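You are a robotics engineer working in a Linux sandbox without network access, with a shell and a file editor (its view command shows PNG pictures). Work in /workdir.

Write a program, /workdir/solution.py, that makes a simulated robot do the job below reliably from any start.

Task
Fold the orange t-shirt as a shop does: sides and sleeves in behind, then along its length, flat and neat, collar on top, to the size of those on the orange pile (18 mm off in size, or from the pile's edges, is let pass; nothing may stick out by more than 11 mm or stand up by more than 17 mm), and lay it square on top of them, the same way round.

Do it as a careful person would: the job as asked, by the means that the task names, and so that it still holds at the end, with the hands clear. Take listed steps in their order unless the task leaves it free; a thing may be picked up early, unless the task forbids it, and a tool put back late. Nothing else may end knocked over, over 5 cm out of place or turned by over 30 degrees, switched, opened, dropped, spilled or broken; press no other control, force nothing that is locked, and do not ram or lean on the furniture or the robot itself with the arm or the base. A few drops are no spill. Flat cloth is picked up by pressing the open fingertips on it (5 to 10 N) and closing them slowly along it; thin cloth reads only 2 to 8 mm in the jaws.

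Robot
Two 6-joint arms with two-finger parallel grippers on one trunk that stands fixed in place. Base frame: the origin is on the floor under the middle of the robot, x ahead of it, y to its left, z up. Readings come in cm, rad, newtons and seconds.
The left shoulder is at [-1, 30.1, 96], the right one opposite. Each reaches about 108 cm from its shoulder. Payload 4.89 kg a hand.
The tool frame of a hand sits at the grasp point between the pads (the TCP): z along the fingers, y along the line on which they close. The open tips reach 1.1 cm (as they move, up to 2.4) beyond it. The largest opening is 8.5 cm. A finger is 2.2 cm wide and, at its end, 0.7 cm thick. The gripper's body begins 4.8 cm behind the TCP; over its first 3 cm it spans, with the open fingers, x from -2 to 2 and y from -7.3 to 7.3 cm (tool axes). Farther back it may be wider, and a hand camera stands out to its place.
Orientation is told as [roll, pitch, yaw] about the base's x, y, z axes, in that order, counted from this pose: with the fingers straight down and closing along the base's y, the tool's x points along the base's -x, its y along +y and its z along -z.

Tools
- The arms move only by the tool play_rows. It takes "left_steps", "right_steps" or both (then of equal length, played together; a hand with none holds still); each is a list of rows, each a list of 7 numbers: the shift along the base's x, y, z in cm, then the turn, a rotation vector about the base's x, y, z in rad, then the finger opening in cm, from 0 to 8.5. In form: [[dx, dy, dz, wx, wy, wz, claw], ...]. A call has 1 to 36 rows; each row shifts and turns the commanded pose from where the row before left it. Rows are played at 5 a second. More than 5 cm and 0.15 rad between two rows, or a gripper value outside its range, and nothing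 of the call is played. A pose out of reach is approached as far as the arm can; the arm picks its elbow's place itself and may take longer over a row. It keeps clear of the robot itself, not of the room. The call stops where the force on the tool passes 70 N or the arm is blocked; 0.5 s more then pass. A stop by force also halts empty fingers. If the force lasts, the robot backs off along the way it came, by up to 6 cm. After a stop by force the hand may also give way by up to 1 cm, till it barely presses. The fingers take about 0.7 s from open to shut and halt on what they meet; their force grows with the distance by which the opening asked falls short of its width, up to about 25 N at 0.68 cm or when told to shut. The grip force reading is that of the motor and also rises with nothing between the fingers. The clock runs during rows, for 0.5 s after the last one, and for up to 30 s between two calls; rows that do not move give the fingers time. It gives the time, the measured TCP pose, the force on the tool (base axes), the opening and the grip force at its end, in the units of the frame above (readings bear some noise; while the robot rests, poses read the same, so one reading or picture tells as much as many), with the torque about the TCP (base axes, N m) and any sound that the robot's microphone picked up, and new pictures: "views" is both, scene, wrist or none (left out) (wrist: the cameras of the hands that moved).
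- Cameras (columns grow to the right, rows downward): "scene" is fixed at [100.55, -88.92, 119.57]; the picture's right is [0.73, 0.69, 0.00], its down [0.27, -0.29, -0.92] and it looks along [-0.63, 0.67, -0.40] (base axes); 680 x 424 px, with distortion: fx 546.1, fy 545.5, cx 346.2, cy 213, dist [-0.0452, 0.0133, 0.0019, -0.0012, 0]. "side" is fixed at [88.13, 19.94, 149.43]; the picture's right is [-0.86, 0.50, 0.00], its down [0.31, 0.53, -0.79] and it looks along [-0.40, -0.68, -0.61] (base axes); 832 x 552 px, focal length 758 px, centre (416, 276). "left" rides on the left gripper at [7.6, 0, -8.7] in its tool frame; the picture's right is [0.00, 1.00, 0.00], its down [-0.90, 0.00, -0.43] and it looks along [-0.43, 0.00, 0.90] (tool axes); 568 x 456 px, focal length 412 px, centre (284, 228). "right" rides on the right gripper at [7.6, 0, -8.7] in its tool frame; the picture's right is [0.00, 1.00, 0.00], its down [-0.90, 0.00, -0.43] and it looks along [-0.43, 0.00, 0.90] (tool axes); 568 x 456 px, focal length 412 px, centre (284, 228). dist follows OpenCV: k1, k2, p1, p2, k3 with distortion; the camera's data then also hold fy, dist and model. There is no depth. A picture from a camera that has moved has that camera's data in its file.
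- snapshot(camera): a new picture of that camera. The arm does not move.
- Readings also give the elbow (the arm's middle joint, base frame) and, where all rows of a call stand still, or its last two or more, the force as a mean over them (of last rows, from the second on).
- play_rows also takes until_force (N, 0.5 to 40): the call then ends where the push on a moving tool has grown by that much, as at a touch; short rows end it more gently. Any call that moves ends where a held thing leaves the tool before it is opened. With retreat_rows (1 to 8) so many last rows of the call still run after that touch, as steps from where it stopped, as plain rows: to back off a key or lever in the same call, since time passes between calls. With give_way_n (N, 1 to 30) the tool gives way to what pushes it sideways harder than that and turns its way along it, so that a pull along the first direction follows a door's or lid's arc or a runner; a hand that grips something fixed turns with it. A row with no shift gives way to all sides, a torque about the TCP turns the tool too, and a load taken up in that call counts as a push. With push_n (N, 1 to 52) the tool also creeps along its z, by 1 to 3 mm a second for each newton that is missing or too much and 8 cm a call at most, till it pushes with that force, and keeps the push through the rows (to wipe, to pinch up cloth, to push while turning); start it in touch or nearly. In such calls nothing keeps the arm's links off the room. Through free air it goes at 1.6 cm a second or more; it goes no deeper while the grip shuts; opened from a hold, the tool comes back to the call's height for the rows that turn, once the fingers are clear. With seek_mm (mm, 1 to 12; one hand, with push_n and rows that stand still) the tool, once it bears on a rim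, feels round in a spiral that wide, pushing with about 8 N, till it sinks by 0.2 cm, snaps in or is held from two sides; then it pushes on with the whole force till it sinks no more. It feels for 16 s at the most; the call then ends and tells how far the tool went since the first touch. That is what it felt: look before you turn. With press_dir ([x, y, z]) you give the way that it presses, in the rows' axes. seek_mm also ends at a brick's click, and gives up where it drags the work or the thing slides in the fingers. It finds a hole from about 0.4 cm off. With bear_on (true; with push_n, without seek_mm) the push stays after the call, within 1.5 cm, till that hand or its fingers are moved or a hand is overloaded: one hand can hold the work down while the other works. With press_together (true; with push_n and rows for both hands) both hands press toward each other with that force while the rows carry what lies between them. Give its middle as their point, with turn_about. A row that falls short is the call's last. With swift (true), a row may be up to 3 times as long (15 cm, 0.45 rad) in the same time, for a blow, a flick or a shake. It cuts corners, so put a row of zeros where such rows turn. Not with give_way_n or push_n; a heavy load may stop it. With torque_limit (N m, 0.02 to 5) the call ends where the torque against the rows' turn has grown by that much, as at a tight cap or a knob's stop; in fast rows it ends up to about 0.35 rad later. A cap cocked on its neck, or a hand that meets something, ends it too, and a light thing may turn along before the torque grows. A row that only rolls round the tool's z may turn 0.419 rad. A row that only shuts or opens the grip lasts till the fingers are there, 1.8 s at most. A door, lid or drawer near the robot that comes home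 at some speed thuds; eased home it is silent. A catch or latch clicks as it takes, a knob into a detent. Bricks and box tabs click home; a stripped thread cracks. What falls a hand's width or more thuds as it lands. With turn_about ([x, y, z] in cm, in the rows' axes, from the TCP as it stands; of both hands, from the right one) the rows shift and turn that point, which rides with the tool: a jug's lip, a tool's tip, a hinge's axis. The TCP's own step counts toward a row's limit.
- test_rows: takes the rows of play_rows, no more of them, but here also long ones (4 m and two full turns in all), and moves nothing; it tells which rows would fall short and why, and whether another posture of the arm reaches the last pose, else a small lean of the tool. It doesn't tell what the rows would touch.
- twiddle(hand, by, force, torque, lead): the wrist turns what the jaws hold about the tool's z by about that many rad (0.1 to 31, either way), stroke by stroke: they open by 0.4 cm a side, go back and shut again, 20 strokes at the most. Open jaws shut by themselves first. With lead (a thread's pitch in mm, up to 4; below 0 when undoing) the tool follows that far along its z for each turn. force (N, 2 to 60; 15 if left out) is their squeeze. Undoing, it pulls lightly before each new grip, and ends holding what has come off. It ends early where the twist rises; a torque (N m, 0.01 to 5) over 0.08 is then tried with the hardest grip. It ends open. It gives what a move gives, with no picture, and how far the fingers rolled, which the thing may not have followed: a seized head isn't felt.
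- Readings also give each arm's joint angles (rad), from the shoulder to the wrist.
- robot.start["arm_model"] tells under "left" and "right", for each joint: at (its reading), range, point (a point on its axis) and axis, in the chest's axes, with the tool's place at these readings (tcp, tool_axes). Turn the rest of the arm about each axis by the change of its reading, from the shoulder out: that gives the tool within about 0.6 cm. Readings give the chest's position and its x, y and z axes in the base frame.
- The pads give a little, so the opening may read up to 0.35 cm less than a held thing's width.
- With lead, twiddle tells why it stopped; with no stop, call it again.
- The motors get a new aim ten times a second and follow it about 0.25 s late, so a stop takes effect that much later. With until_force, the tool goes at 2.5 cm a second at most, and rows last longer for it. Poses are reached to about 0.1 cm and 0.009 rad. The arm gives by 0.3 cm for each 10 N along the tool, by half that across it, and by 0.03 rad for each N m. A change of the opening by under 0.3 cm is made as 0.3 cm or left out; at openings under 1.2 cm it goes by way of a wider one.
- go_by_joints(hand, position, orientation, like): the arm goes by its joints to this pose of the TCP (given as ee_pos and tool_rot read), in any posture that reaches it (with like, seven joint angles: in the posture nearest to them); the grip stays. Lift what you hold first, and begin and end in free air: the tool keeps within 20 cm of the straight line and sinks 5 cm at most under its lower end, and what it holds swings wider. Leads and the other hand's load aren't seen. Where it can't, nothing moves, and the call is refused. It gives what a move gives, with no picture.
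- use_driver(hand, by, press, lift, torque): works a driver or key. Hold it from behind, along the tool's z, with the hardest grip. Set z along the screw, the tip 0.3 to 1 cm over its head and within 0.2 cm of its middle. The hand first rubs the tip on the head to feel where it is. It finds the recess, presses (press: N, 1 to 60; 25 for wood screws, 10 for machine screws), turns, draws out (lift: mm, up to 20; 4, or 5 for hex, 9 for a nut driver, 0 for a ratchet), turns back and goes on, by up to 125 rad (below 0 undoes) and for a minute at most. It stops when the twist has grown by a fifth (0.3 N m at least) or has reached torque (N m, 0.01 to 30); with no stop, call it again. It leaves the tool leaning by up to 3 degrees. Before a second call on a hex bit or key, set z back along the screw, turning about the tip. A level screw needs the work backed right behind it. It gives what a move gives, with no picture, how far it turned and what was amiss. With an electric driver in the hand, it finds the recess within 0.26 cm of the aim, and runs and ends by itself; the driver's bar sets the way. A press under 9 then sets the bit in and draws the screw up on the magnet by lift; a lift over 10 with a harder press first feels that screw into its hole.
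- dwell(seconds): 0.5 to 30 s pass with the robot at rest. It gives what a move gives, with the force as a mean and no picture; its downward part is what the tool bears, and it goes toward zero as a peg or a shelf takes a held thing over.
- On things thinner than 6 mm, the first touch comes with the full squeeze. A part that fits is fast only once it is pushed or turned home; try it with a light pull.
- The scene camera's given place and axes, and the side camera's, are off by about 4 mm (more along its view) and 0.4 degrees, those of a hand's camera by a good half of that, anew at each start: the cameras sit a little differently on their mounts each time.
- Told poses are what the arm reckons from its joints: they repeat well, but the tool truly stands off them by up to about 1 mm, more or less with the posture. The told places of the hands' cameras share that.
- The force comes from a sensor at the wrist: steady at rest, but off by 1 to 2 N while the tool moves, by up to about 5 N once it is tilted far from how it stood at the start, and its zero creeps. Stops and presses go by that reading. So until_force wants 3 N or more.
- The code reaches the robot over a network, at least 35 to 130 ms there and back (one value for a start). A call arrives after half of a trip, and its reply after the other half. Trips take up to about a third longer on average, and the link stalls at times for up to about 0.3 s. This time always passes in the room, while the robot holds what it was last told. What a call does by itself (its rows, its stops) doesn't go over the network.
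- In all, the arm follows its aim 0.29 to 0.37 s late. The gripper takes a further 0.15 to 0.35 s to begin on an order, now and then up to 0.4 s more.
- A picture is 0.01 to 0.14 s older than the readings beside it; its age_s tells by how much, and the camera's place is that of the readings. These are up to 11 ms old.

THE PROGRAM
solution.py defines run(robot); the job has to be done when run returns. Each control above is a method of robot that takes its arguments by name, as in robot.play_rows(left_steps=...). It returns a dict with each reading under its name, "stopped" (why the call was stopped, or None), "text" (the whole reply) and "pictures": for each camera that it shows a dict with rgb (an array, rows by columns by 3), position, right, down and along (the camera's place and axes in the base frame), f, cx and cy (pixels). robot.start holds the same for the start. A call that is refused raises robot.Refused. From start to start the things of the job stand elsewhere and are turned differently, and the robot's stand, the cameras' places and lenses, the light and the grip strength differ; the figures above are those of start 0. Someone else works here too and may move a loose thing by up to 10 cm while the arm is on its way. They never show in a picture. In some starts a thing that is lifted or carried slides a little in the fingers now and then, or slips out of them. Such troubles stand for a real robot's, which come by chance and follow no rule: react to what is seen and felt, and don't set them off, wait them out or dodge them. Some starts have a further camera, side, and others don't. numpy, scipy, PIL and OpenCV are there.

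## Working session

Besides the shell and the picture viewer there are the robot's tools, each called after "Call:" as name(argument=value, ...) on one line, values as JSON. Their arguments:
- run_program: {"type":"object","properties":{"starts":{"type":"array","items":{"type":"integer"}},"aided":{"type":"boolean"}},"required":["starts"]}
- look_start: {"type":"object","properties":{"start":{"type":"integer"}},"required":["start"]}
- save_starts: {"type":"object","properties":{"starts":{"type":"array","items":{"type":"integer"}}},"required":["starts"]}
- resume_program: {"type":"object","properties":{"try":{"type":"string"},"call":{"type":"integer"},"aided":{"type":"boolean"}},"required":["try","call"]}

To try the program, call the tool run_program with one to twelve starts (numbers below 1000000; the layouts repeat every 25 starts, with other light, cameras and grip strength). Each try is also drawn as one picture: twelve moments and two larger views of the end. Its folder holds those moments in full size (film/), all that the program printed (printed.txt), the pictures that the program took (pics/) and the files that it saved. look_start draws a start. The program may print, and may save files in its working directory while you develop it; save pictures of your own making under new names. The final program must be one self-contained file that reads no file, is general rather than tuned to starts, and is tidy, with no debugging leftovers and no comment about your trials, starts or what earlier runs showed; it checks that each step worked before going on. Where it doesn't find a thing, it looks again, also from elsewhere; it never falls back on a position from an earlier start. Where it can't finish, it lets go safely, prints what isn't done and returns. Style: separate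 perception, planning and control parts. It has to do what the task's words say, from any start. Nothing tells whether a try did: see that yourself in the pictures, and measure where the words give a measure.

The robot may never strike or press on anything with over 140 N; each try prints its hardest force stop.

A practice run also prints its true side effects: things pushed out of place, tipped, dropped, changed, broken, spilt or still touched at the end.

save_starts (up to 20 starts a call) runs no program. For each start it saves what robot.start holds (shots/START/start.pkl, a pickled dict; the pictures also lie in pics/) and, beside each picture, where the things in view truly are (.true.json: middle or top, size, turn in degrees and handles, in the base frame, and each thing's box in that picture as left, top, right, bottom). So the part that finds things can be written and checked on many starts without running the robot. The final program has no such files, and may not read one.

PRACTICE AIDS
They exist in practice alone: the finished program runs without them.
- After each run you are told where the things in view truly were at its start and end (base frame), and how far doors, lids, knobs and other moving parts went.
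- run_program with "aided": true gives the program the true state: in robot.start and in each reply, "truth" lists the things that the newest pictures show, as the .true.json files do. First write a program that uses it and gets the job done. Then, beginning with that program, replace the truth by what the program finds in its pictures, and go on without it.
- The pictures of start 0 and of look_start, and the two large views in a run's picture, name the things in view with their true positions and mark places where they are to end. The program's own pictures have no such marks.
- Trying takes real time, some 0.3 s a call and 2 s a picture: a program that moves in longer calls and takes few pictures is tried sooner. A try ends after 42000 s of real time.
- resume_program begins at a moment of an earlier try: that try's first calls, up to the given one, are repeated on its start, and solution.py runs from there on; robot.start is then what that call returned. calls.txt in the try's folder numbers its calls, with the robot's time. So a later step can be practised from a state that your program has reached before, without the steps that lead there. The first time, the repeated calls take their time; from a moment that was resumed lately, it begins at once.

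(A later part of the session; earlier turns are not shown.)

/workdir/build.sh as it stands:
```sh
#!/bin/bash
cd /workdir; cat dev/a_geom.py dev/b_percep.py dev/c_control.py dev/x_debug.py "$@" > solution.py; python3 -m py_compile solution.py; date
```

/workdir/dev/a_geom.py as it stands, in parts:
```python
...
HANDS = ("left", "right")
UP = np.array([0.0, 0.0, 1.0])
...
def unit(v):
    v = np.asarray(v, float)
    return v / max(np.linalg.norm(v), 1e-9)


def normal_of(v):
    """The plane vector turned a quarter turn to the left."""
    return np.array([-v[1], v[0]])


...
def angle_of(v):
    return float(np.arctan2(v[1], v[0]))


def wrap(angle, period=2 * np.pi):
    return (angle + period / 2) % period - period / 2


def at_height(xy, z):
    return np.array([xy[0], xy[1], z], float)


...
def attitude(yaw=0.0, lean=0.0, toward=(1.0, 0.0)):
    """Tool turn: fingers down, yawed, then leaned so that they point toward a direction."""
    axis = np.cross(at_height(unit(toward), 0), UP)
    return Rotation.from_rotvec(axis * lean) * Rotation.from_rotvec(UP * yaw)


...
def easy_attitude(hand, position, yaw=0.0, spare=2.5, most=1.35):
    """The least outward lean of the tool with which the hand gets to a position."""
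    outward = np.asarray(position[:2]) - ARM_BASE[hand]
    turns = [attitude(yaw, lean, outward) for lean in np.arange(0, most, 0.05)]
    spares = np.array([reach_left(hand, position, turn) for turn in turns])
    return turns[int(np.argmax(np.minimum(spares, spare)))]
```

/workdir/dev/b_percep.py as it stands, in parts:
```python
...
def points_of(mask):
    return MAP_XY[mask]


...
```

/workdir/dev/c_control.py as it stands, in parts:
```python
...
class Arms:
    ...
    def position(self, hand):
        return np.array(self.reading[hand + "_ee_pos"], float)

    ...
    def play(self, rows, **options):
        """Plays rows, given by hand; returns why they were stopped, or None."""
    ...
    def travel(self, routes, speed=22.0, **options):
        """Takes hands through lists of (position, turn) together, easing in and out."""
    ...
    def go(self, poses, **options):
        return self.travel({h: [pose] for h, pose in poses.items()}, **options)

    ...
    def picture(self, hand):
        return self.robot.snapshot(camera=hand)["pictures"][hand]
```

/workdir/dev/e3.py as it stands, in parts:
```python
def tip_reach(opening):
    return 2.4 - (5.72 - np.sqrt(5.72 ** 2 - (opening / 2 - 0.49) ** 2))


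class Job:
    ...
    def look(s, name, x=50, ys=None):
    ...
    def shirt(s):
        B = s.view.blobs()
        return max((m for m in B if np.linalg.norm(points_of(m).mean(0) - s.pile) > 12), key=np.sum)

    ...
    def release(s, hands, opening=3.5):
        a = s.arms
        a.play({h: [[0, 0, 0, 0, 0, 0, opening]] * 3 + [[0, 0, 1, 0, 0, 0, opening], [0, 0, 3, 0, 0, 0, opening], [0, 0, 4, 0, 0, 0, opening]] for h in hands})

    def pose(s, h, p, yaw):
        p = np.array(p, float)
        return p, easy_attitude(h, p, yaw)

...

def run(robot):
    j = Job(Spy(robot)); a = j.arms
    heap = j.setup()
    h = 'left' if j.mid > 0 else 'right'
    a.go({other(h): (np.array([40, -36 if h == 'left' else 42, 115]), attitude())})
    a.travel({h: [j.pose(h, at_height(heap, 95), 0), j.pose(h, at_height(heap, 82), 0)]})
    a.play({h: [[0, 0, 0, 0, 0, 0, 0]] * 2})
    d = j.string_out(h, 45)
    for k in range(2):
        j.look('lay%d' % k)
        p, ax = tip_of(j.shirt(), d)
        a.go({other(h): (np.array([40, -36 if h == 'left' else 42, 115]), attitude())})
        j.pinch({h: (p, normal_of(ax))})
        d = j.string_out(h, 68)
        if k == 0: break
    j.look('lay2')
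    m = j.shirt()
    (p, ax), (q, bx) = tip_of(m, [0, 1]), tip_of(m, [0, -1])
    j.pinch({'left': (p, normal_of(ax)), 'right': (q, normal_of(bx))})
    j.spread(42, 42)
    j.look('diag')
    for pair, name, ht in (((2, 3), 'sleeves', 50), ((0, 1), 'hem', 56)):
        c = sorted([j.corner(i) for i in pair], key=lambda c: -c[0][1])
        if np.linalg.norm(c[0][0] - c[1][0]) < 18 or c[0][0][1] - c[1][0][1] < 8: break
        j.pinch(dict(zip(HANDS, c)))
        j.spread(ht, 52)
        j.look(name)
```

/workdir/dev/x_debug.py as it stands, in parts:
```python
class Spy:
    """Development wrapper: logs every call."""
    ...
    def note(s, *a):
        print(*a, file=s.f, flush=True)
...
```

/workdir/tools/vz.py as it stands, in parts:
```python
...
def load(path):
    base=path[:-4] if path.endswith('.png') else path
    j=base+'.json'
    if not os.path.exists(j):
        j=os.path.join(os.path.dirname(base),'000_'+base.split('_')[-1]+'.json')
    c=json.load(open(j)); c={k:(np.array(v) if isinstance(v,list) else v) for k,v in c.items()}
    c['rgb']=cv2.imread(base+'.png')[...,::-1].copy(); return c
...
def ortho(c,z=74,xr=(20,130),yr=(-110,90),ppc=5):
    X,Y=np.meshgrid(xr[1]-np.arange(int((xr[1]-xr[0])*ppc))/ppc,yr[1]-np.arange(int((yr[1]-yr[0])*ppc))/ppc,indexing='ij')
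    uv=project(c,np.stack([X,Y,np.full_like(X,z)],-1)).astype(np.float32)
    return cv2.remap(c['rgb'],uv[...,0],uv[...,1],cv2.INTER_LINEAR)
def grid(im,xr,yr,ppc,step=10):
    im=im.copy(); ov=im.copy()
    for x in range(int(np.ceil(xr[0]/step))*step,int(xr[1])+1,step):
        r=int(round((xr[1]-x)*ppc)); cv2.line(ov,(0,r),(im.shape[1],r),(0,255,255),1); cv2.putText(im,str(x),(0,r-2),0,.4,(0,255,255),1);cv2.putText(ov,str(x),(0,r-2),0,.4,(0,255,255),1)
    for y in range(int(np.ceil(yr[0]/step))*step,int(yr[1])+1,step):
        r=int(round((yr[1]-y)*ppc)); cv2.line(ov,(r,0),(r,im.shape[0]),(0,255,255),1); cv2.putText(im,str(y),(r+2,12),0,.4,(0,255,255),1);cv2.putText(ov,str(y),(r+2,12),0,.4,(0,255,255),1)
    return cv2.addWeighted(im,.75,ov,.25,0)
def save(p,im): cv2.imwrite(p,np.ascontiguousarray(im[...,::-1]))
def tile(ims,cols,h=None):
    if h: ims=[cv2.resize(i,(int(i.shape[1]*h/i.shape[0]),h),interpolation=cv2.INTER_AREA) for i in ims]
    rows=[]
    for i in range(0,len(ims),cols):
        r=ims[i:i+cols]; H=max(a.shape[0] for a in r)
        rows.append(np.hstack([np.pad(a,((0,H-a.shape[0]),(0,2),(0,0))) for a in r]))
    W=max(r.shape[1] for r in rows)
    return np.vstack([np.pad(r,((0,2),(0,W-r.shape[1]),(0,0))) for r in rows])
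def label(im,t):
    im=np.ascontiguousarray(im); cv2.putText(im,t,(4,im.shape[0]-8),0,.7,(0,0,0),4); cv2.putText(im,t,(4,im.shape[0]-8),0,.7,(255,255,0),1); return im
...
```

```bash
cd /workdir; ls runs/006_start1; cut -c1-260 runs/006_start1/log.txt | grep -v snap | head -70; cat > tools/tops.py <<'E'
import sys; sys.path.insert(0,'tools')
from vz import *
# usage: tops.py pattern cols height runs...
pat,cols,h=sys.argv[1],int(sys.argv[2]),int(sys.argv[3]); ims=[]
for r in sys.argv[4:]:
    fs=sorted(f for p in pat.split(',') for f in glob.glob(f'{r}/{p}.png'))
    row=[]
    for f in fs:
        im=cv2.imread(f)[...,::-1]
        if im.shape[:2]==(448,832):
            r_,g_=im[...,0].astype(int),im[...,1].astype(int); m=(r_-g_>0.25*(r_+g_))&(r_>40)
            n,lab,st,ce=cv2.connectedComponentsWithStats(m.astype(np.uint8))
            ok=[i for i in range(1,n) if st[i,4]>2500]
            c=int(min(ce[i,0] for i in ok)) if ok else 400
            c=int(np.clip(c-170,0,832-340)); im=im[80:440,c:c+340]
        row.append(label(im,os.path.basename(r.rstrip('/')).split('_')[1][5:]+' '+os.path.basename(f)[3:-4]))
    ims+=row
    if len(sys.argv)>5 and len(fs)>1: ims+=[np.zeros((360,340,3),np.uint8)]*(-len(row)%cols)
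save('view/m.jpg',tile(ims,cols,h))
E
python3 tools/tops.py 'top0[2-9]*' 5 300 runs/006_start*
```

```text
calls.txt
film
film.png
log.txt
pics
printed.txt
raw01_survey.png
raw02_lay0.png
raw03_lay2.png
raw04_diag.png
raw05_sleeves.png
raw06_hem.png
solution.py
top01_survey.png
top02_lay0.png
top03_lay2.png
top04_diag.png
top05_sleeves.png
top06_hem.png
#1 [2s] t=2.8 n=10   L[41.97, 23.95, 132.01] [0.0, 0.3, 0.0] F[-0.4, 0.4, -0.4] o8.51 g0.0 R[41.95, -21.28, 131.98] [0.0, 0.29, 0.0] F[0.3, 0.2, 0.3] o8.51 g0.0
#4 [3s] t=4.5 n=4   L[42.1, 23.96, 132.0] [-0.0, -0.04, 0.0] F[0.4, 1.4, 0.2] o8.51 g0.0 R[42.04, -21.27, 132.03] [-0.0, -0.04, 0.0] F[-0.1, -0.4, -0.2] o8.51 g0.1
  truth survey {'own_corners': [[53.9, 9.4, 74.2], [61.6, 8.5, 74.1], [59.4, -3.6, 74.1], [58.1, 15.2, 74.3]], 'neck': [68.2, -1.8, 74.2], 'top_z': 86.8, 'lies_open': 0.17}
table 25.75 97.5 65.5 (np.float64(-13.25), np.float64(54.75))
#7 [6s] t=7.0 n=7   R[40.01, -36.0, 114.99] [0.0, -0.0, 0.0] F[-0.1, 0.2, 0.6] o8.51 g0.1
#8 [15s] t=10.8 n=15   L[61.36, 6.5, 81.95] [0.0, -0.0, 0.0] F[-0.7, 0.9, 0.8] o8.51 g0.3
#9 [76s] t=14.6 n=2   L[61.35, 6.49, 81.98] [0.0, -0.0, 0.0] F[-0.9, 0.5, 1.2] o0.87 g40.5
#10 [143s] t=19.1 n=18   L[49.92, 54.77, 118.96] [-0.0, 0.0, 0.0] F[0.1, 0.1, -0.1] o0.87 g40.8
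#11 [159s] t=20.3 n=2   L[49.95, 54.77, 118.97] [-0.0, -0.0, 0.0] F[0.1, 0.3, -0.4] o0.87 g40.9
#13 [226s] t=24.6 n=17   L[49.97, 7.68, 78.4] [0.0, -0.01, 0.0] F[-0.8, 4.1, 11.5] o0.87 g41.1
#14 [278s] t=28.4 n=6   L[49.96, 7.67, 85.98] [-0.0, 0.0, -0.0] F[-0.9, 1.1, 0.0] o3.5 g0.1
#15 [288s] t=32.2 n=15   L[49.96, 42.82, 132.06] [0.0, 0.3, 0.0] F[-0.5, 1.2, 0.4] o8.47 g0.1 R[48.07, -1.2, 130.62] [0.0, 0.3, 0.0] F[0.0, -0.4, 0.2] o8.51 g0.1
#18 [290s] t=34.1 n=4   L[50.02, 42.76, 132.01] [-0.0, -0.05, 0.0] F[0.2, 0.8, 0.1] o8.47 g0.0 R[47.99, -1.35, 130.58] [0.0, -0.05, -0.0] F[-0.3, 0.0, -0.2] o8.51 g0.1
  truth lay0 {'own_corners': [[42.7, 21.5, 74.2], [48.2, 16.6, 76.3], [53.6, 19.1, 74.1], [41.7, 30.4, 74.8]], 'neck': [56.6, 17.1, 74.1], 'top_z': 81.9, 'lies_open': 0.27}
#21 [293s] t=37.2 n=10   R[40.0, -35.92, 115.02] [0.0, -0.0, 0.0] F[0.1, 0.0, 0.3] o8.51 g0.1
#22 [298s] t=40.9 n=15   L[44.29, 29.07, 76.93] [0.0, -0.0, 1.48] F[0.0, 0.5, 0.3] o4.48 g0.0
#23 [311s] t=42.5 n=4 {'push_n': 7}  L[44.38, 29.06, 76.44] [0.0, -0.0, 1.48] F[-1.2, 0.8, 7.6] o4.52 g0.9
#24 [364s] t=47.0 n=7 {'push_n': 7}  L[44.37, 29.06, 76.68] [-0.01, 0.0, 1.48] F[0.6, 1.6, 6.1] o0.3 g40.7
#25 [406s] t=51.6 n=19   L[49.91, 54.87, 141.69] [0.0, -0.0, 1.48] F[0.0, 0.3, 0.1] o0.3 g40.9
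#26 [414s] t=52.8 n=2   L[49.94, 54.85, 141.68] [0.0, -0.0, 1.48] F[-0.1, 0.5, 0.5] o0.3 g40.9
#28 [464s] t=58.6 n=25   L[49.99, -13.26, 78.07] [0.0, -0.0, 1.48] F[0.2, 1.3, -0.2] o0.3 g40.8
#29 [484s] t=61.2 n=6   L[50.03, -13.29, 86.08] [0.0, 0.0, 1.48] F[-0.3, -0.1, -0.4] o3.53 g0.1
#30 [486s] t=65.6 n=18   L[50.04, 42.81, 131.97] [0.0, 0.3, 0.0] F[-0.4, -0.3, -0.6] o8.51 g0.0 R[47.97, -1.29, 130.52] [0.0, 0.3, -0.0] F[0.1, 0.4, 0.4] o8.51 g0.1
#33 [488s] t=67.4 n=4   L[49.96, 42.8, 131.99] [0.0, -0.04, 0.0] F[-0.3, 0.4, 0.2] o8.51 g0.0 R[47.93, -1.33, 130.7] [0.0, -0.05, -0.0] F[0.2, -0.1, -0.2] o8.51 g0.0
  truth lay2 {'own_corners': [[46.4, 18.5, 77.6], [49.3, 26.0, 74.2], [44.6, 29.3, 75.8], [47.3, -12.7, 76.6]], 'neck': [53.0, 7.4, 77.1], 'top_z': 78.4, 'lies_open': 0.35}
#36 [495s] t=71.5 n=15   L[45.85, 27.72, 76.96] [-0.0, 0.0, 1.47] F[-0.2, -0.2, -0.4] o4.52 g0.0 R[49.83, -14.08, 76.89] [-0.0, -0.0, -1.08] F[-0.4, 0.1, 1.4] o4.52 g0.4
#37 [510s] t=73.0 n=4 {'push_n': 7}  L[45.87, 27.72, 76.45] [-0.01, 0.0, 1.47] F[-0.9, 1.0, 4.9] o4.52 g0.1 R[49.81, -14.04, 76.63] [0.0, -0.0, -1.08] F[-0.4, -0.2, 4.1] o4.52 g0.5
#38 [658s] t=81.4 n=7 {'push_n': 7}  L[45.92, 27.7, 76.66] [-0.0, -0.0, 1.47] F[-1.5, 0.8, 8.3] o0.34 g39.9 R[49.86, -14.03, 76.85] [0.0, 0.0, -1.09] F[1.2, 0.3, 6.9] o0.8 g9.5
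#39 [713s] t=85.0 n=14   L[73.64, 39.75, 115.74] [0.0, 0.0, 1.38] F[0.2, 0.2, -0.6] o0.34 g39.2 R[73.71, 1.74, 115.69] [0.14, 0.02, -1.17] F[-0.6, -0.3, -0.8] o0.76 g6.3
#41 [748s] t=87.4 n=8 {'until_force': 3.5}  L[73.66, 43.74, 115.71] [0.0, 0.0, 1.38] F[0.6, -1.7, -0.7] o0.34 g39.2 R[73.75, -2.2, 115.69] [0.14, 0.02, -1.17] F[-0.4, 2.1, -1.0] o0.76 g6.8
#42 [771s] t=89.1 n=8 {'until_force': 3.5} stopped in row 5 (right hand): the force on the tool changed by as much as was asked; the commanded pose now lies on the row's line, as far along as the tool got L[73.68, 44.92, 115.7] [0.0, 0.0, 1.38] F[0.0, -3.4, 0.
gap 48.48009179034215
#45 [822s] t=93.4 n=18   L[35.57, 44.25, 81.56] [-0.14, -0.04, 1.38] F[0.8, -1.1, 0.2] o0.34 g40.0 R[32.97, -2.73, 79.22] [0.0, -0.0, -1.18] F[0.5, 2.0, -0.1] o0.72 g6.2
#46 [841s] t=96.0 n=6   L[35.68, 44.3, 89.61] [-0.14, -0.04, 1.38] F[-1.1, 1.0, -0.2] o3.57 g0.0 R[32.99, -2.79, 87.19] [0.0, -0.0, -1.18] F[-0.3, -0.4, -0.2] o3.53 g0.0
#47 [847s] t=99.4 n=12   L[49.9, 42.78, 131.95] [-0.0, 0.3, -0.0] F[-0.8, -0.5, -0.1] o8.51 g0.0 R[48.03, -1.26, 130.65] [0.0, 0.3, 0.0] F[-0.2, 0.3, 0.3] o8.51 g0.0
#50 [849s] t=101.2 n=4   L[50.03, 42.74, 132.04] [0.0, -0.05, 0.0] F[0.1, 0.0, 0.2] o8.51 g0.1 R[47.97, -1.25, 130.56] [0.0, -0.05, 0.0] F[0.3, -0.2, -0.2] o8.51 g0.2
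  truth diag {'own_corners': [[63.7, -1.0, 74.3], [64.8, 32.4, 74.4], [37.3, 41.0, 75.2], [28.7, -5.5, 75.9]], 'neck': [39.9, 15.6, 74.6], 'top_z': 78.3, 'lies_open': 0.7}
#53 [855s] t=105.3 n=15   L[36.09, 39.99, 77.02] [-0.0, -0.0, 0.69] F[-0.9, 0.8, 1.0] o4.52 g0.1 R[30.5, -4.51, 76.97] [0.0, 0.0, 0.49] F[-0.5, -0.4, -0.1] o4.52 g0.0
#54 [866s] t=106.9 n=4 {'push_n': 7}  L[36.09, 39.93, 76.53] [-0.0, -0.0, 0.69] F[-1.2, 0.5, 6.7] o4.56 g0.8 R[30.51, -4.5, 76.25] [0.0, -0.0, 0.49] F[-0.6, -0.7, 5.7] o4.56 g1.2
#55 [953s] t=115.2 n=7 {'push_n': 7}  L[36.11, 39.93, 76.78] [-0.0, -0.0, 0.69] F[0.6, 0.6, 6.7] o0.68 g4.9 R[30.56, -4.46, 76.5] [0.0, -0.01, 0.49] F[0.8, -0.6, 7.3] o0.53 g24.4
#56 [997s] t=119.8 n=19   L[83.66, 41.16, 123.67] [-0.18, -0.16, 0.83] F[-0.6, 0.7, 0.6] o0.65 g4.4 R[83.69, 0.38, 123.72] [-0.08, -0.58, 0.64] F[-0.6, -1.0, -1.5] o0.53 g24.4
#58 [1023s] t=122.2 n=8 {'until_force': 3.5}  L[83.66, 45.15, 123.69] [-0.18, -0.16, 0.83] F[-0.3, -0.1, 0.1] o0.65 g4.3 R[83.75, -3.66, 123.74] [-0.08, -0.59, 0.64] F[-1.1, 0.2, -1.8] o0.53 g24.7
#59 [1040s] t=124.0 n=8 {'until_force': 3.5} stopped in row 6 (right hand): the force on the tool changed by as much as was asked; the commanded pose now lies on the row's line, as far along as the tool got L[83.72, 46.7, 123.72] [-0.18, -0.16, 0.83] F[0.5, -3
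gap 51.87004819739423
#62 [1081s] t=128.9 n=21   L[35.59, 45.93, 81.48] [-0.09, -0.13, 0.83] F[-0.2, -0.6, 0.5] o0.65 g4.5 R[33.2, -4.51, 79.23] [0.0, 0.0, 0.62] F[0.0, 2.3, 0.3] o0.53 g25.5
#63 [1089s] t=131.5 n=6   L[35.61, 45.96, 89.45] [-0.1, -0.13, 0.83] F[-0.1, 0.7, 0.6] o3.57 g0.0 R[33.19, -4.53, 87.17] [0.0, 0.0, 0.62] F[-0.2, -0.2, -0.1] o3.53 g0.0
#64 [1091s] t=134.7 n=12   L[50.0, 42.7, 132.05] [0.0, 0.3, -0.01] F[-0.7, -0.1, 0.3] o8.51 g0.0 R[48.01, -1.3, 130.56] [-0.0, 0.3, -0.0] F[-0.5, 0.0, 0.1] o8.51 g0.0
#67 [1092s] t=136.4 n=4   L[50.0, 42.8, 131.99] [0.0, -0.05, 0.0] F[-0.2, 0.6, 1.2] o8.51 g0.1 R[48.02, -1.23, 130.62] [-0.0, -0.05, 0.0] F[-0.2, 0.7, -0.7] o8.51 g0.0
  truth sleeves {'own_corners': [[64.2, 4.2, 74.3], [64.5, 38.0, 74.2], [36.2, 47.8, 75.4], [37.2, -3.7, 74.7]], 'neck': [41.4, 21.6, 74.6], 'top_z': 76.5, 'lies_open': 0.71}
#70 [1097s] t=140.3 n=14   L[62.74, 37.27, 76.94] [-0.0, 0.0, 0.4] F[-0.7, 0.2, 0.3] o4.52 g0.0 R[62.82, 5.98, 76.94] [0.0, -0.0, -0.9] F[0.2, 0.2, 0.6] o4.52 g0.1
#71 [1107s] t=141.8 n=4 {'push_n': 7}  L[62.74, 37.27, 76.41] [-0.01, -0.0, 0.4] F[-1.6, 0.0, 8.5] o4.56 g1.8 R[62.84, 6.0, 76.37] [0.0, 0.0, -0.9] F[-1.2, -1.1, 9.9] o4.56 g1.5
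#72 [1190s] t=152.0 n=7 {'push_n': 7}  L[62.8, 37.23, 76.71] [-0.01, 0.0, 0.4] F[-2.1, -1.1, 7.3] o0.27 g15.8 R[62.84, 6.02, 76.61] [0.01, 0.0, -0.9] F[0.1, 1.9, 5.8] o0.34 g39.4
#73 [1219s] t=155.8 n=15   L[83.54, 34.39, 129.73] [-0.2, -0.35, 0.44] F[-0.6, 1.1, -0.2] o0.27 g15.4 R[83.79, 7.07, 129.7] [0.84, -0.08, -0.94] F[-0.7, -2.0, -2.7] o0.34 g39.3
#75 [1237s] t=158.2 n=8 {'until_force': 3.5} stopped in row 8 (right hand): the force on the tool changed by as much as was asked; the commanded pose now lies on the row's line, as far along as the tool got L[83.62, 37.6, 129.75] [-0.2, -0.35, 0.44] F[-0.5, -1
gap 33.85058197431766
#78 [1279s] t=163.2 n=22   L[36.01, 36.99, 82.27] [-0.1, -0.16, 0.4] F[0.3, -0.5, 0.5] o0.27 g15.0 R[35.43, 4.55, 81.8] [0.01, -0.0, -0.9] F[0.5, 1.9, 0.2] o0.34 g38.7
#79 [1289s] t=165.8 n=6   L[35.98, 36.96, 90.3] [-0.1, -0.16, 0.41] F[0.4, 1.0, -0.4] o3.5 g0.1 R[35.47, 4.55, 89.82] [0.0, -0.0, -0.9] F[-0.1, -0.7, -0.4] o3.57 g0.0
#80 [1291s] t=169.2 n=12   L[49.98, 42.8, 131.98] [0.0, 0.3, 0.0] F[-0.1, 0.0, -0.4] o8.51 g0.1 R[48.01, -1.25, 130.63] [-0.0, 0.3, 0.0] F[0.0, 0.5, 0.7] o8.51 g0.0
#83 [1293s] t=170.9 n=4   L[50.0, 42.76, 132.02] [-0.0, -0.05, -0.0] F[-0.9, 1.0, 0.3] o8.51 g0.0 R[48.01, -1.25, 130.62] [0.0, -0.05, 0.0] F[-0.3, -0.3, -0.3] o8.51 g0.1
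  truth hem {'own_corners': [[37.6, 2.5, 75.4], [37.8, 35.1, 75.2], [66.4, 40.8, 74.2], [66.6, 3.5, 75.1]], 'neck': [76.2, 20.3, 74.2], 'top_z': 77.8, 'lies_open': 0.77}
```

View /workdir/view/m.jpg

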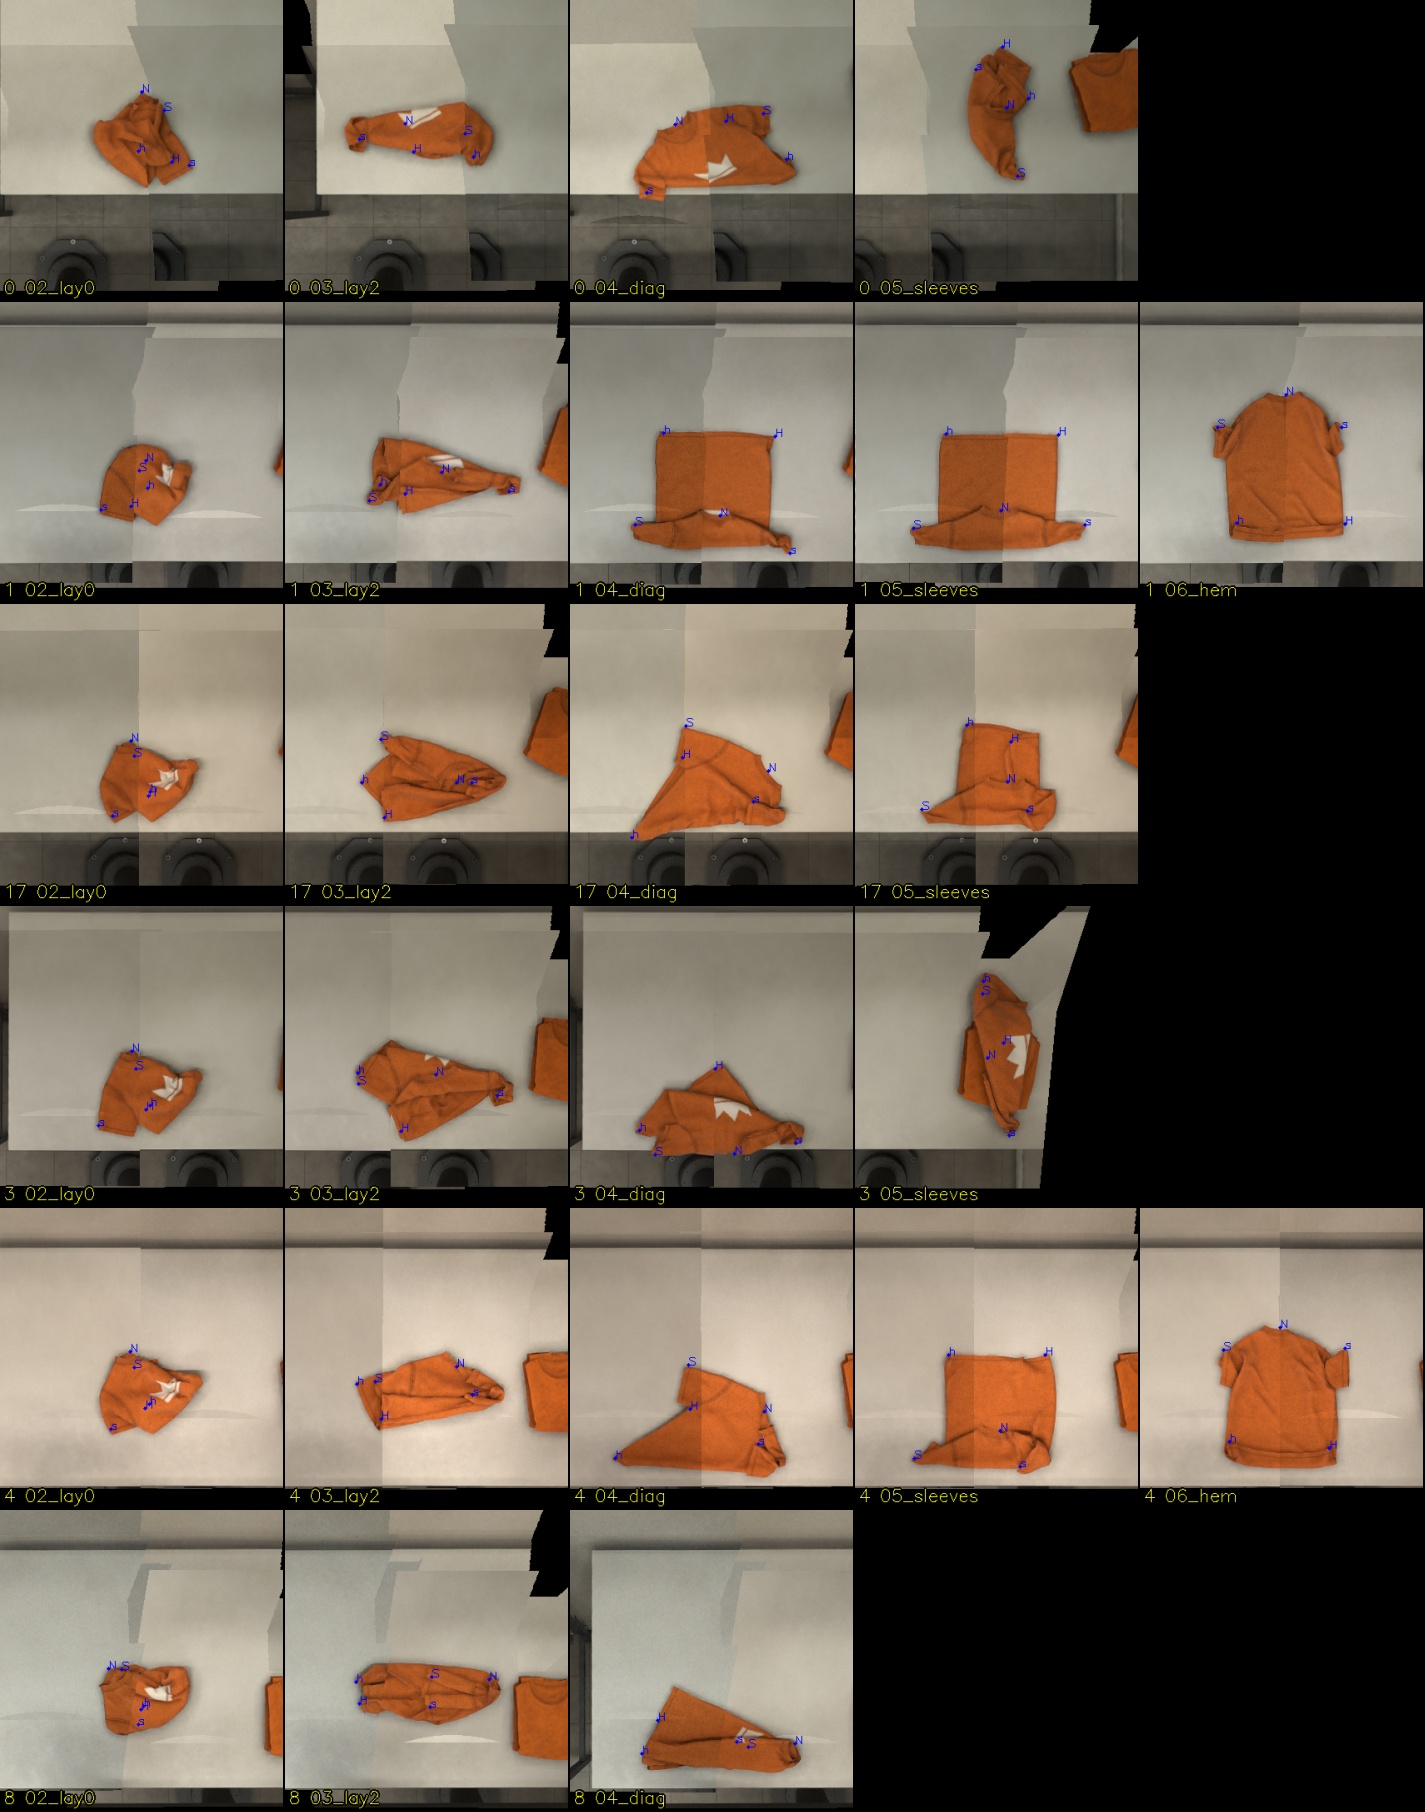

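```bash
cd /workdir; python3 - <<'E'
import sys; sys.path.insert(0,'tools')
from vz import *
ims=[]
for r,n in(('006_start1',['078','079']),):
    print(sorted(os.listdir(f'runs/{r}/pics'))[::2])
fs=sorted(glob.glob('runs/006_start1/pics/*_left.png'))
for f,xr,yr in((fs[-4],(25,80),(-12,55)),(fs[-2],(25,85),(-12,55))):
    c=load(f); ims.append(grid(ortho(c,74.5,xr,yr,10),xr,yr,10))
fs=sorted(glob.glob('runs/006_start1/pics/*_scene.png'))[1:]+sorted(glob.glob('runs/006_start4/pics/*_scene.png'))[1:]
save('view/m.jpg',tile([tile(ims,2),tile([cv2.imread(f)[...,::-1] for f in fs],3,280)],1))
E
grep -h -A3 "n=7 {'push" runs/006_start3/log.txt | cut -c1-250 | tail -5
```

```text
['000_left.json', '000_right.json', '000_scene.json', '000_side.json', '002_left.json', '003_right.json', '005_left.json', '006_right.json', '015_side.json', '020_left.json', '021_right.json', '024_left.json', '025_right.json', '035_side.json', '041_left.json', '042_right.json', '044_left.json', '045_right.json', '052_side.json', '056_side.json', '057_scene.json', '062_left.json', '063_right.json', '066_left.json', '067_right.json', '074_side.json', '078_side.json', '079_scene.json', '084_left.json', '085_right.json', '087_left.json', '088_right.json', '095_side.json', '097_side.json', '098_scene.json', '103_left.json', '104_right.json', '106_left.json', '107_right.json']
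--
#55 [948s] t=118.0 n=7 {'push_n': 7}  L[31.68, 32.15, 76.66] [0.02, -0.02, -0.77] F[-1.3, 0.4, 5.5] o0.0 g31.4 R[34.42, -8.34, 76.83] [-0.0, -0.0, 0.39] F[0.1, 1.3, 6.9] o0.7 g9.0
#56 [991s] t=122.5 n=19   L[84.18, 33.79, 123.43] [0.18, -0.21, -0.86] F[-1.0, 0.1, 1.4] o0.0 g31.1 R[84.95, -2.74, 123.75] [0.09, -0.54, 0.3] F[0.4, 1.4, -1.2] o0.66 g6.7
#57 snap side
#58 [1016s] t=125.0 n=8 {'until_force': 3.5}  L[84.11, 37.83, 123.5] [0.19, -0.21, -0.86] F[-0.8, 0.7, 0.9] o0.0 g30.8 R[84.96, -6.71, 123.79] [0.09, -0.54, 0.3] F[0.1, 2.4, -0.5] o0.66 g6.5
```

View /workdir/view/m.jpg

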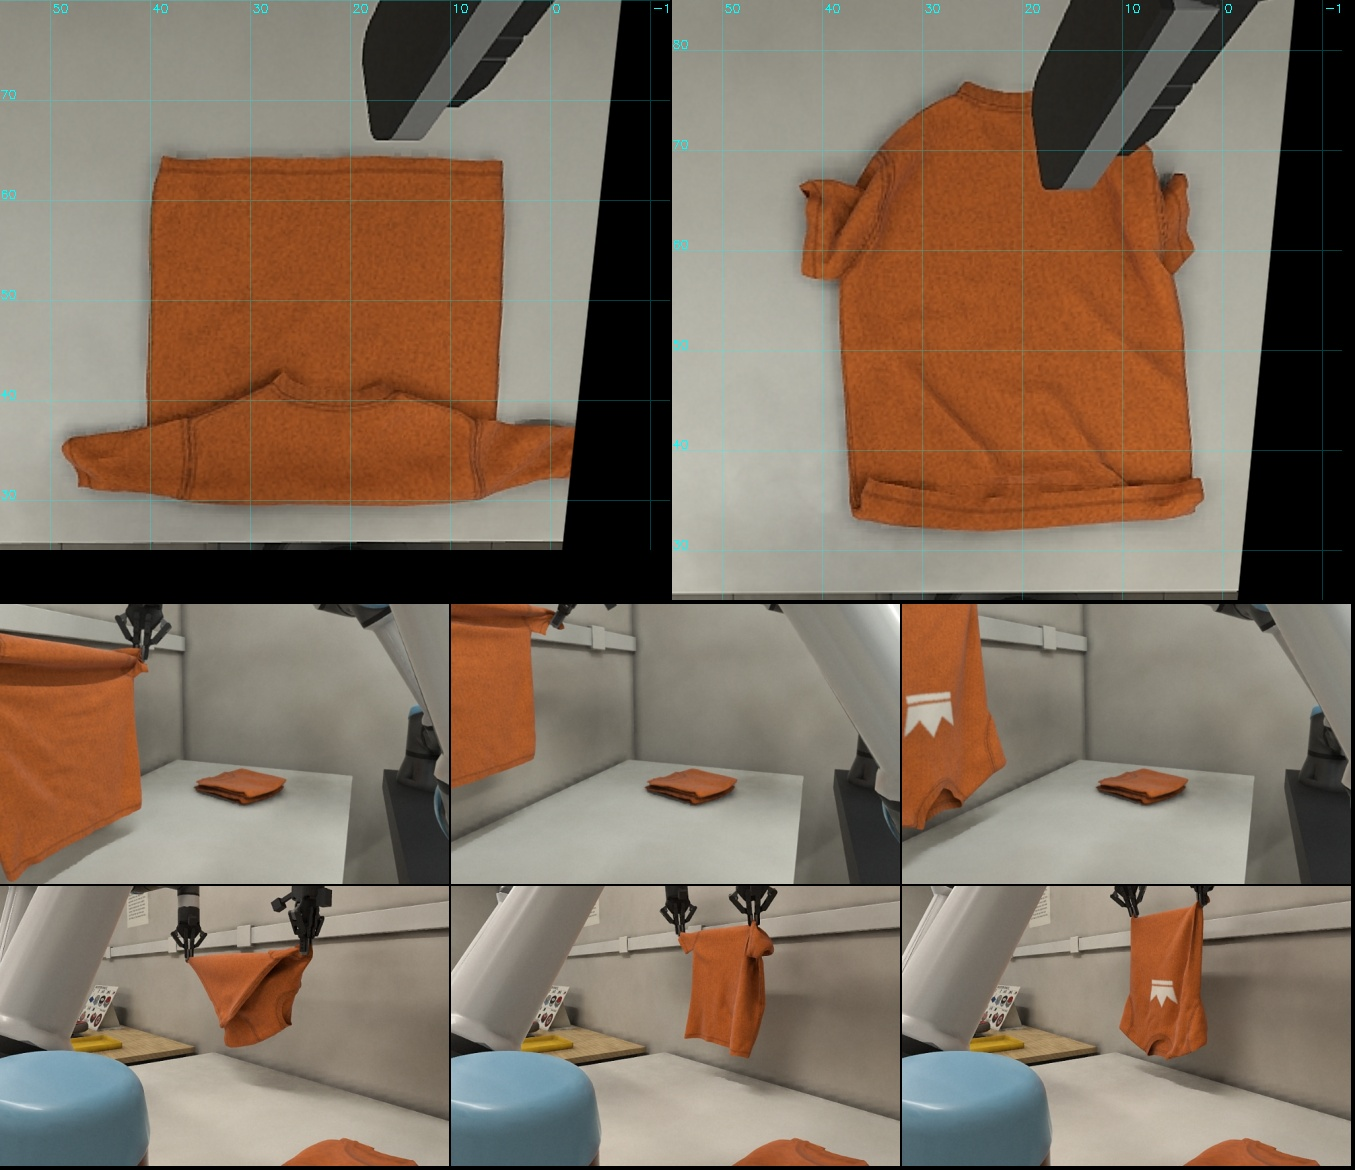

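```bash
cd /workdir; python3 - <<'E'
s=open('dev/e3.py').read()
s=s[:s.index('def run(robot)')]
open('dev/job0.py','w').write(s)
E
cat > dev/e4.py <<'E'

def pinch2(s, targets, opening=4.0):
    a = s.arms; routes = {}
    for h, (xy, closing) in targets.items():
        a.grip[h] = opening
        yaw = wrap(angle_of(closing) - np.pi / 2, np.pi)
        turn = easy_attitude(h, at_height(xy, s.z + 8), yaw)
        f = turn.apply(-UP)
        p = at_height(xy, s.z + 0.3) - f * tip_reach(opening)
        routes[h] = [(p + 8 * UP, turn), (p + 0.2 * UP, turn)]
    a.travel(routes)
    for h in targets: a.picture(h)
    rows = [[0, 0, 0, 0, 0, 0, opening]] * 3 + [[0.02 * (-1) ** i, 0, 0, 0, 0, 0, w] for i, w in enumerate([3.3, 2.6, 1.9, 1.3, 0, 0])]
    a.play({h: rows for h in targets}, push_n=7)
    for h in targets: a.picture(h)


def run(robot):
    j = Job(Spy(robot)); a = j.arms
    print(time.strftime('%X'), list(robot.start))
    t = j.robot.shirt()
    j.mid = 20; j.pile = np.array([55, -35]); j.near = 25
    j.look('start')
    t = j.robot.shirt()
    m = j.shirt(); pts = points_of(m)
    N = np.array(t['neck'][:2]); H = np.mean(t['own_corners'][:2], 0)[:2]
    up = unit(N - H); side = normal_of(up)
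    tg = {}
    for h, sg in (('left', 1), ('right', -1)):
        sel = pts[np.abs((pts - N) @ side - sg * 11.5) < 0.4]
        e = sel[np.argmax(sel @ up)]
        n = unit(up + sg * side * 0.55)
        tg[h] = (e - 0.9 * n, n)
    pinch2(j, tg)
    yaw = {h: a.turn(h).as_euler('xyz')[2] for h in HANDS}
    sg = {'left': 1, 'right': -1}
    gap = np.linalg.norm(a.position('left') - a.position('right'))
    P = lambda h, x, z, g: j.pose(h, [x, 18 + sg[h] * g / 2, j.z + z], yaw[h])
    a.travel({h: [P(h, 70, 25, gap), P(h, 80, 52, gap)] for h in HANDS})
    a.play({h: [[0, sg[h] * 0.3, 0, 0, 0, 0, 0]] * 12 for h in HANDS}, until_force=3)
    robot.snapshot(camera='scene')
    for h in HANDS: a.picture(h)
    gap = np.linalg.norm(a.position('left') - a.position('right')) - 0.6
    j.robot.note('gap', gap)
    a.travel({h: [P(h, 80, 47, gap), P(h, 62, 27, gap), P(h, 44, 6, gap), P(h, 39, 3.2, gap)] for h in HANDS}, speed=18)
    robot.snapshot(camera='scene')
    for h in HANDS: a.picture(h)
    j.release(HANDS)
    j.look('shoulders')
    a.go({'right': (np.array([40, -36, 115]), attitude()), 'left': (np.array([62, 18, 126]), attitude(0, -.4))})
    a.picture('left')
    a.go({'right': (np.array([57, -35, 100]), attitude(0, -.44))})
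    a.picture('right')
    print(time.strftime('%X'))
E
./build.sh dev/job0.py dev/e4.py
```

```text
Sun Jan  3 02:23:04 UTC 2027
```

Call:
resume_program(try="006_start1", call=85, aided=true)

```text
start 1: the program ran to its end; ended at 212 s after 32 calls; force stops 0; side effects: none; picture: runs/007_start1/film.png
truly, at the start (base frame, cm): orange t-shirt middle [61.3, 6.3, 77.5], its own corners (two of the hem, then the upper outer ends) [[53.9, 9.4, 74.2], [61.6, 8.5, 74.1], [59.4, -3.6, 74.1], [58.1, 15.2, 74.3]], the middle of its top edge [68.2, -1.8, 74.2], 17% lying open; folded orange t-shirt middle [59.0, -34.4, 77.1], turned -112.0 degrees; folded orange t-shirt middle [60.0, -34.1, 75.0], turned -115.0 degrees
truly, at the end (base frame, cm): orange t-shirt middle [54.7, 18.4, 74.8], its own corners (two of the hem, then the upper outer ends) [[71.3, 0.8, 74.2], [73.0, 28.1, 74.5], [49.6, 39.8, 75.1], [48.8, -1.8, 74.8]], the middle of its top edge [40.1, 20.4, 74.4], 77% lying open; folded orange t-shirt middle [59.0, -34.4, 77.1], turned -112.0 degrees; folded orange t-shirt middle [60.0, -34.1, 75.0], turned -115.0 degrees
02:45:22 ['stopped', 'text', 'clock', 'left_ee_pos', 'left_tool_rot', 'left_contact_force', 'left_torque', 'left_opening', 'left_grip_force', 'left_joint angles', 'left_elbow', 'right_ee_pos', 'right_tool_rot', 'right_contact_force', 'right_torque', 'right_opening', 'right_grip_force', 'right_joint angles', 'right_elbow', 'chest position', 'chest axes', 'taken', 'truth', 'pictures', 'arm_model']
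02:49:06
```

```bash
cd /workdir; ls runs/007_start1 runs/007_start1/pics | grep -v json | tr '\n' ' '; cut -c1-250 runs/007_start1/log.txt | grep -v snap; tail -5 runs/007_start1/calls.txt; python3 tools/vz.py runs/007_start1 5 250 '*'
```

```text
runs/007_start1: calls.txt film film.png log.txt pics printed.txt raw01_start.png raw02_shoulders.png solution.py top01_start.png top02_shoulders.png  runs/007_start1/pics: 108_right.png 111_left.png 112_right.png 114_left.png 115_right.png 117_left.png 118_right.png 121_left.png 122_right.png 125_scene.png 126_left.png 127_right.png 129_scene.png 130_left.png 131_right.png 134_left.png 135_right.png 137_left.png 138_right.png 141_left.png 143_right.png #1 [1s] t=172.7 n=4   L[50.04, 41.99, 131.97] [0.0, 0.3, 0.0] F[-0.1, 0.1, 0.2] o8.51 g0.0 R[48.0, -2.01, 130.56] [0.0, 0.3, 0.0] F[-0.4, 0.5, 0.4] o8.51 g0.1
#4 [3s] t=174.5 n=4   L[50.02, 42.02, 131.94] [-0.0, -0.04, 0.0] F[-0.7, 1.1, 0.1] o8.51 g0.0 R[47.96, -2.0, 130.6] [0.0, -0.04, -0.0] F[-0.2, -0.4, -0.4] o8.51 g0.1
  truth start {'own_corners': [[37.6, 2.5, 75.4], [37.8, 35.1, 75.2], [66.4, 40.8, 74.2], [66.6, 3.5, 75.1]], 'neck': [76.2, 20.3, 74.2], 'top_z': 77.8, 'lies_open': 0.77}
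#7 [9s] t=178.6 n=15   L[72.22, 31.02, 76.8] [0.0, -0.0, -1.03] F[-0.2, 0.6, 0.4] o4.07 g0.1 R[69.99, 9.16, 76.75] [0.0, 0.0, 1.1] F[-0.2, 0.0, 1.7] o3.95 g0.1
#10 [96s] t=187.1 n=9 {'push_n': 7}  L[72.23, 30.97, 76.69] [-0.0, -0.0, -1.03] F[-1.3, 0.6, 6.7] o0.42 g6.7 R[70.02, 9.19, 76.76] [0.0, 0.0, 1.11] F[-1.3, -1.2, 7.6] o0.46 g7.0
#13 [128s] t=190.7 n=13   L[79.96, 28.95, 125.62] [0.15, -0.13, -1.04] F[-0.7, 0.7, -0.3] o0.34 g5.8 R[79.97, 7.0, 125.66] [-0.36, -0.55, 1.21] F[-1.2, -1.3, -2.3] o0.42 g5.1
#14 [146s] t=193.0 n=12 {'until_force': 3} stopped in row 9 (right hand): the force on the tool changed by as much as was asked; the commanded pose now lies on the row's line, as far along as the tool got L[79.98, 30.84, 125.61] [0.15, -0.13, -1.04] 
gap 25.09037757604975
#17 [189s] t=198.0 n=20   L[38.98, 30.5, 77.35] [0.01, -0.0, -1.03] F[0.4, -2.2, 1.9] o0.34 g4.9 R[39.0, 5.45, 77.17] [-0.01, -0.0, 1.11] F[0.3, 2.7, 0.6] o0.42 g5.5
#20 [215s] t=201.0 n=6   L[38.95, 30.56, 85.27] [0.0, -0.0, -1.03] F[-1.0, 0.8, -0.4] o3.5 g0.0 R[38.99, 5.41, 85.11] [0.0, 0.0, 1.11] F[-0.8, -0.3, -0.6] o3.5 g0.0
#21 [217s] t=204.4 n=13   L[50.01, 41.95, 131.93] [-0.0, 0.3, 0.0] F[-0.3, -0.2, 0.0] o8.51 g0.1 R[48.04, -2.0, 130.7] [-0.0, 0.3, -0.0] F[-0.2, 0.0, 0.0] o8.51 g0.0
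#24 [219s] t=206.1 n=4   L[50.05, 42.02, 132.04] [0.0, -0.05, 0.0] F[-0.7, 0.6, -0.1] o8.51 g0.1 R[47.97, -2.02, 130.5] [-0.0, -0.05, -0.0] F[0.0, -0.6, -0.1] o8.51 g0.0
  truth shoulders {'own_corners': [[71.3, 0.8, 74.2], [73.0, 28.1, 74.5], [49.6, 39.8, 75.1], [48.8, -1.8, 74.8]], 'neck': [40.1, 20.4, 74.4], 'top_z': 77.9, 'lies_open': 0.77}
#27 [222s] t=209.5 n=10   L[62.03, 18.05, 126.0] [-0.0, 0.4, 0.0] F[-0.8, 0.6, 0.8] o8.51 g0.1 R[40.01, -36.06, 115.06] [0.0, -0.0, 0.0] F[-0.6, -0.1, -0.2] o8.51 g0.0
#29 [224s] t=211.7 n=7   R[57.0, -34.94, 99.96] [0.0, 0.44, 0.0] F[-0.1, 0.3, 0.5] o8.51 g0.0
113 206.3 s snapshot
114 209.5 s play_rows
115 209.6 s snapshot
116 211.7 s play_rows
117 211.8 s snapshot
```

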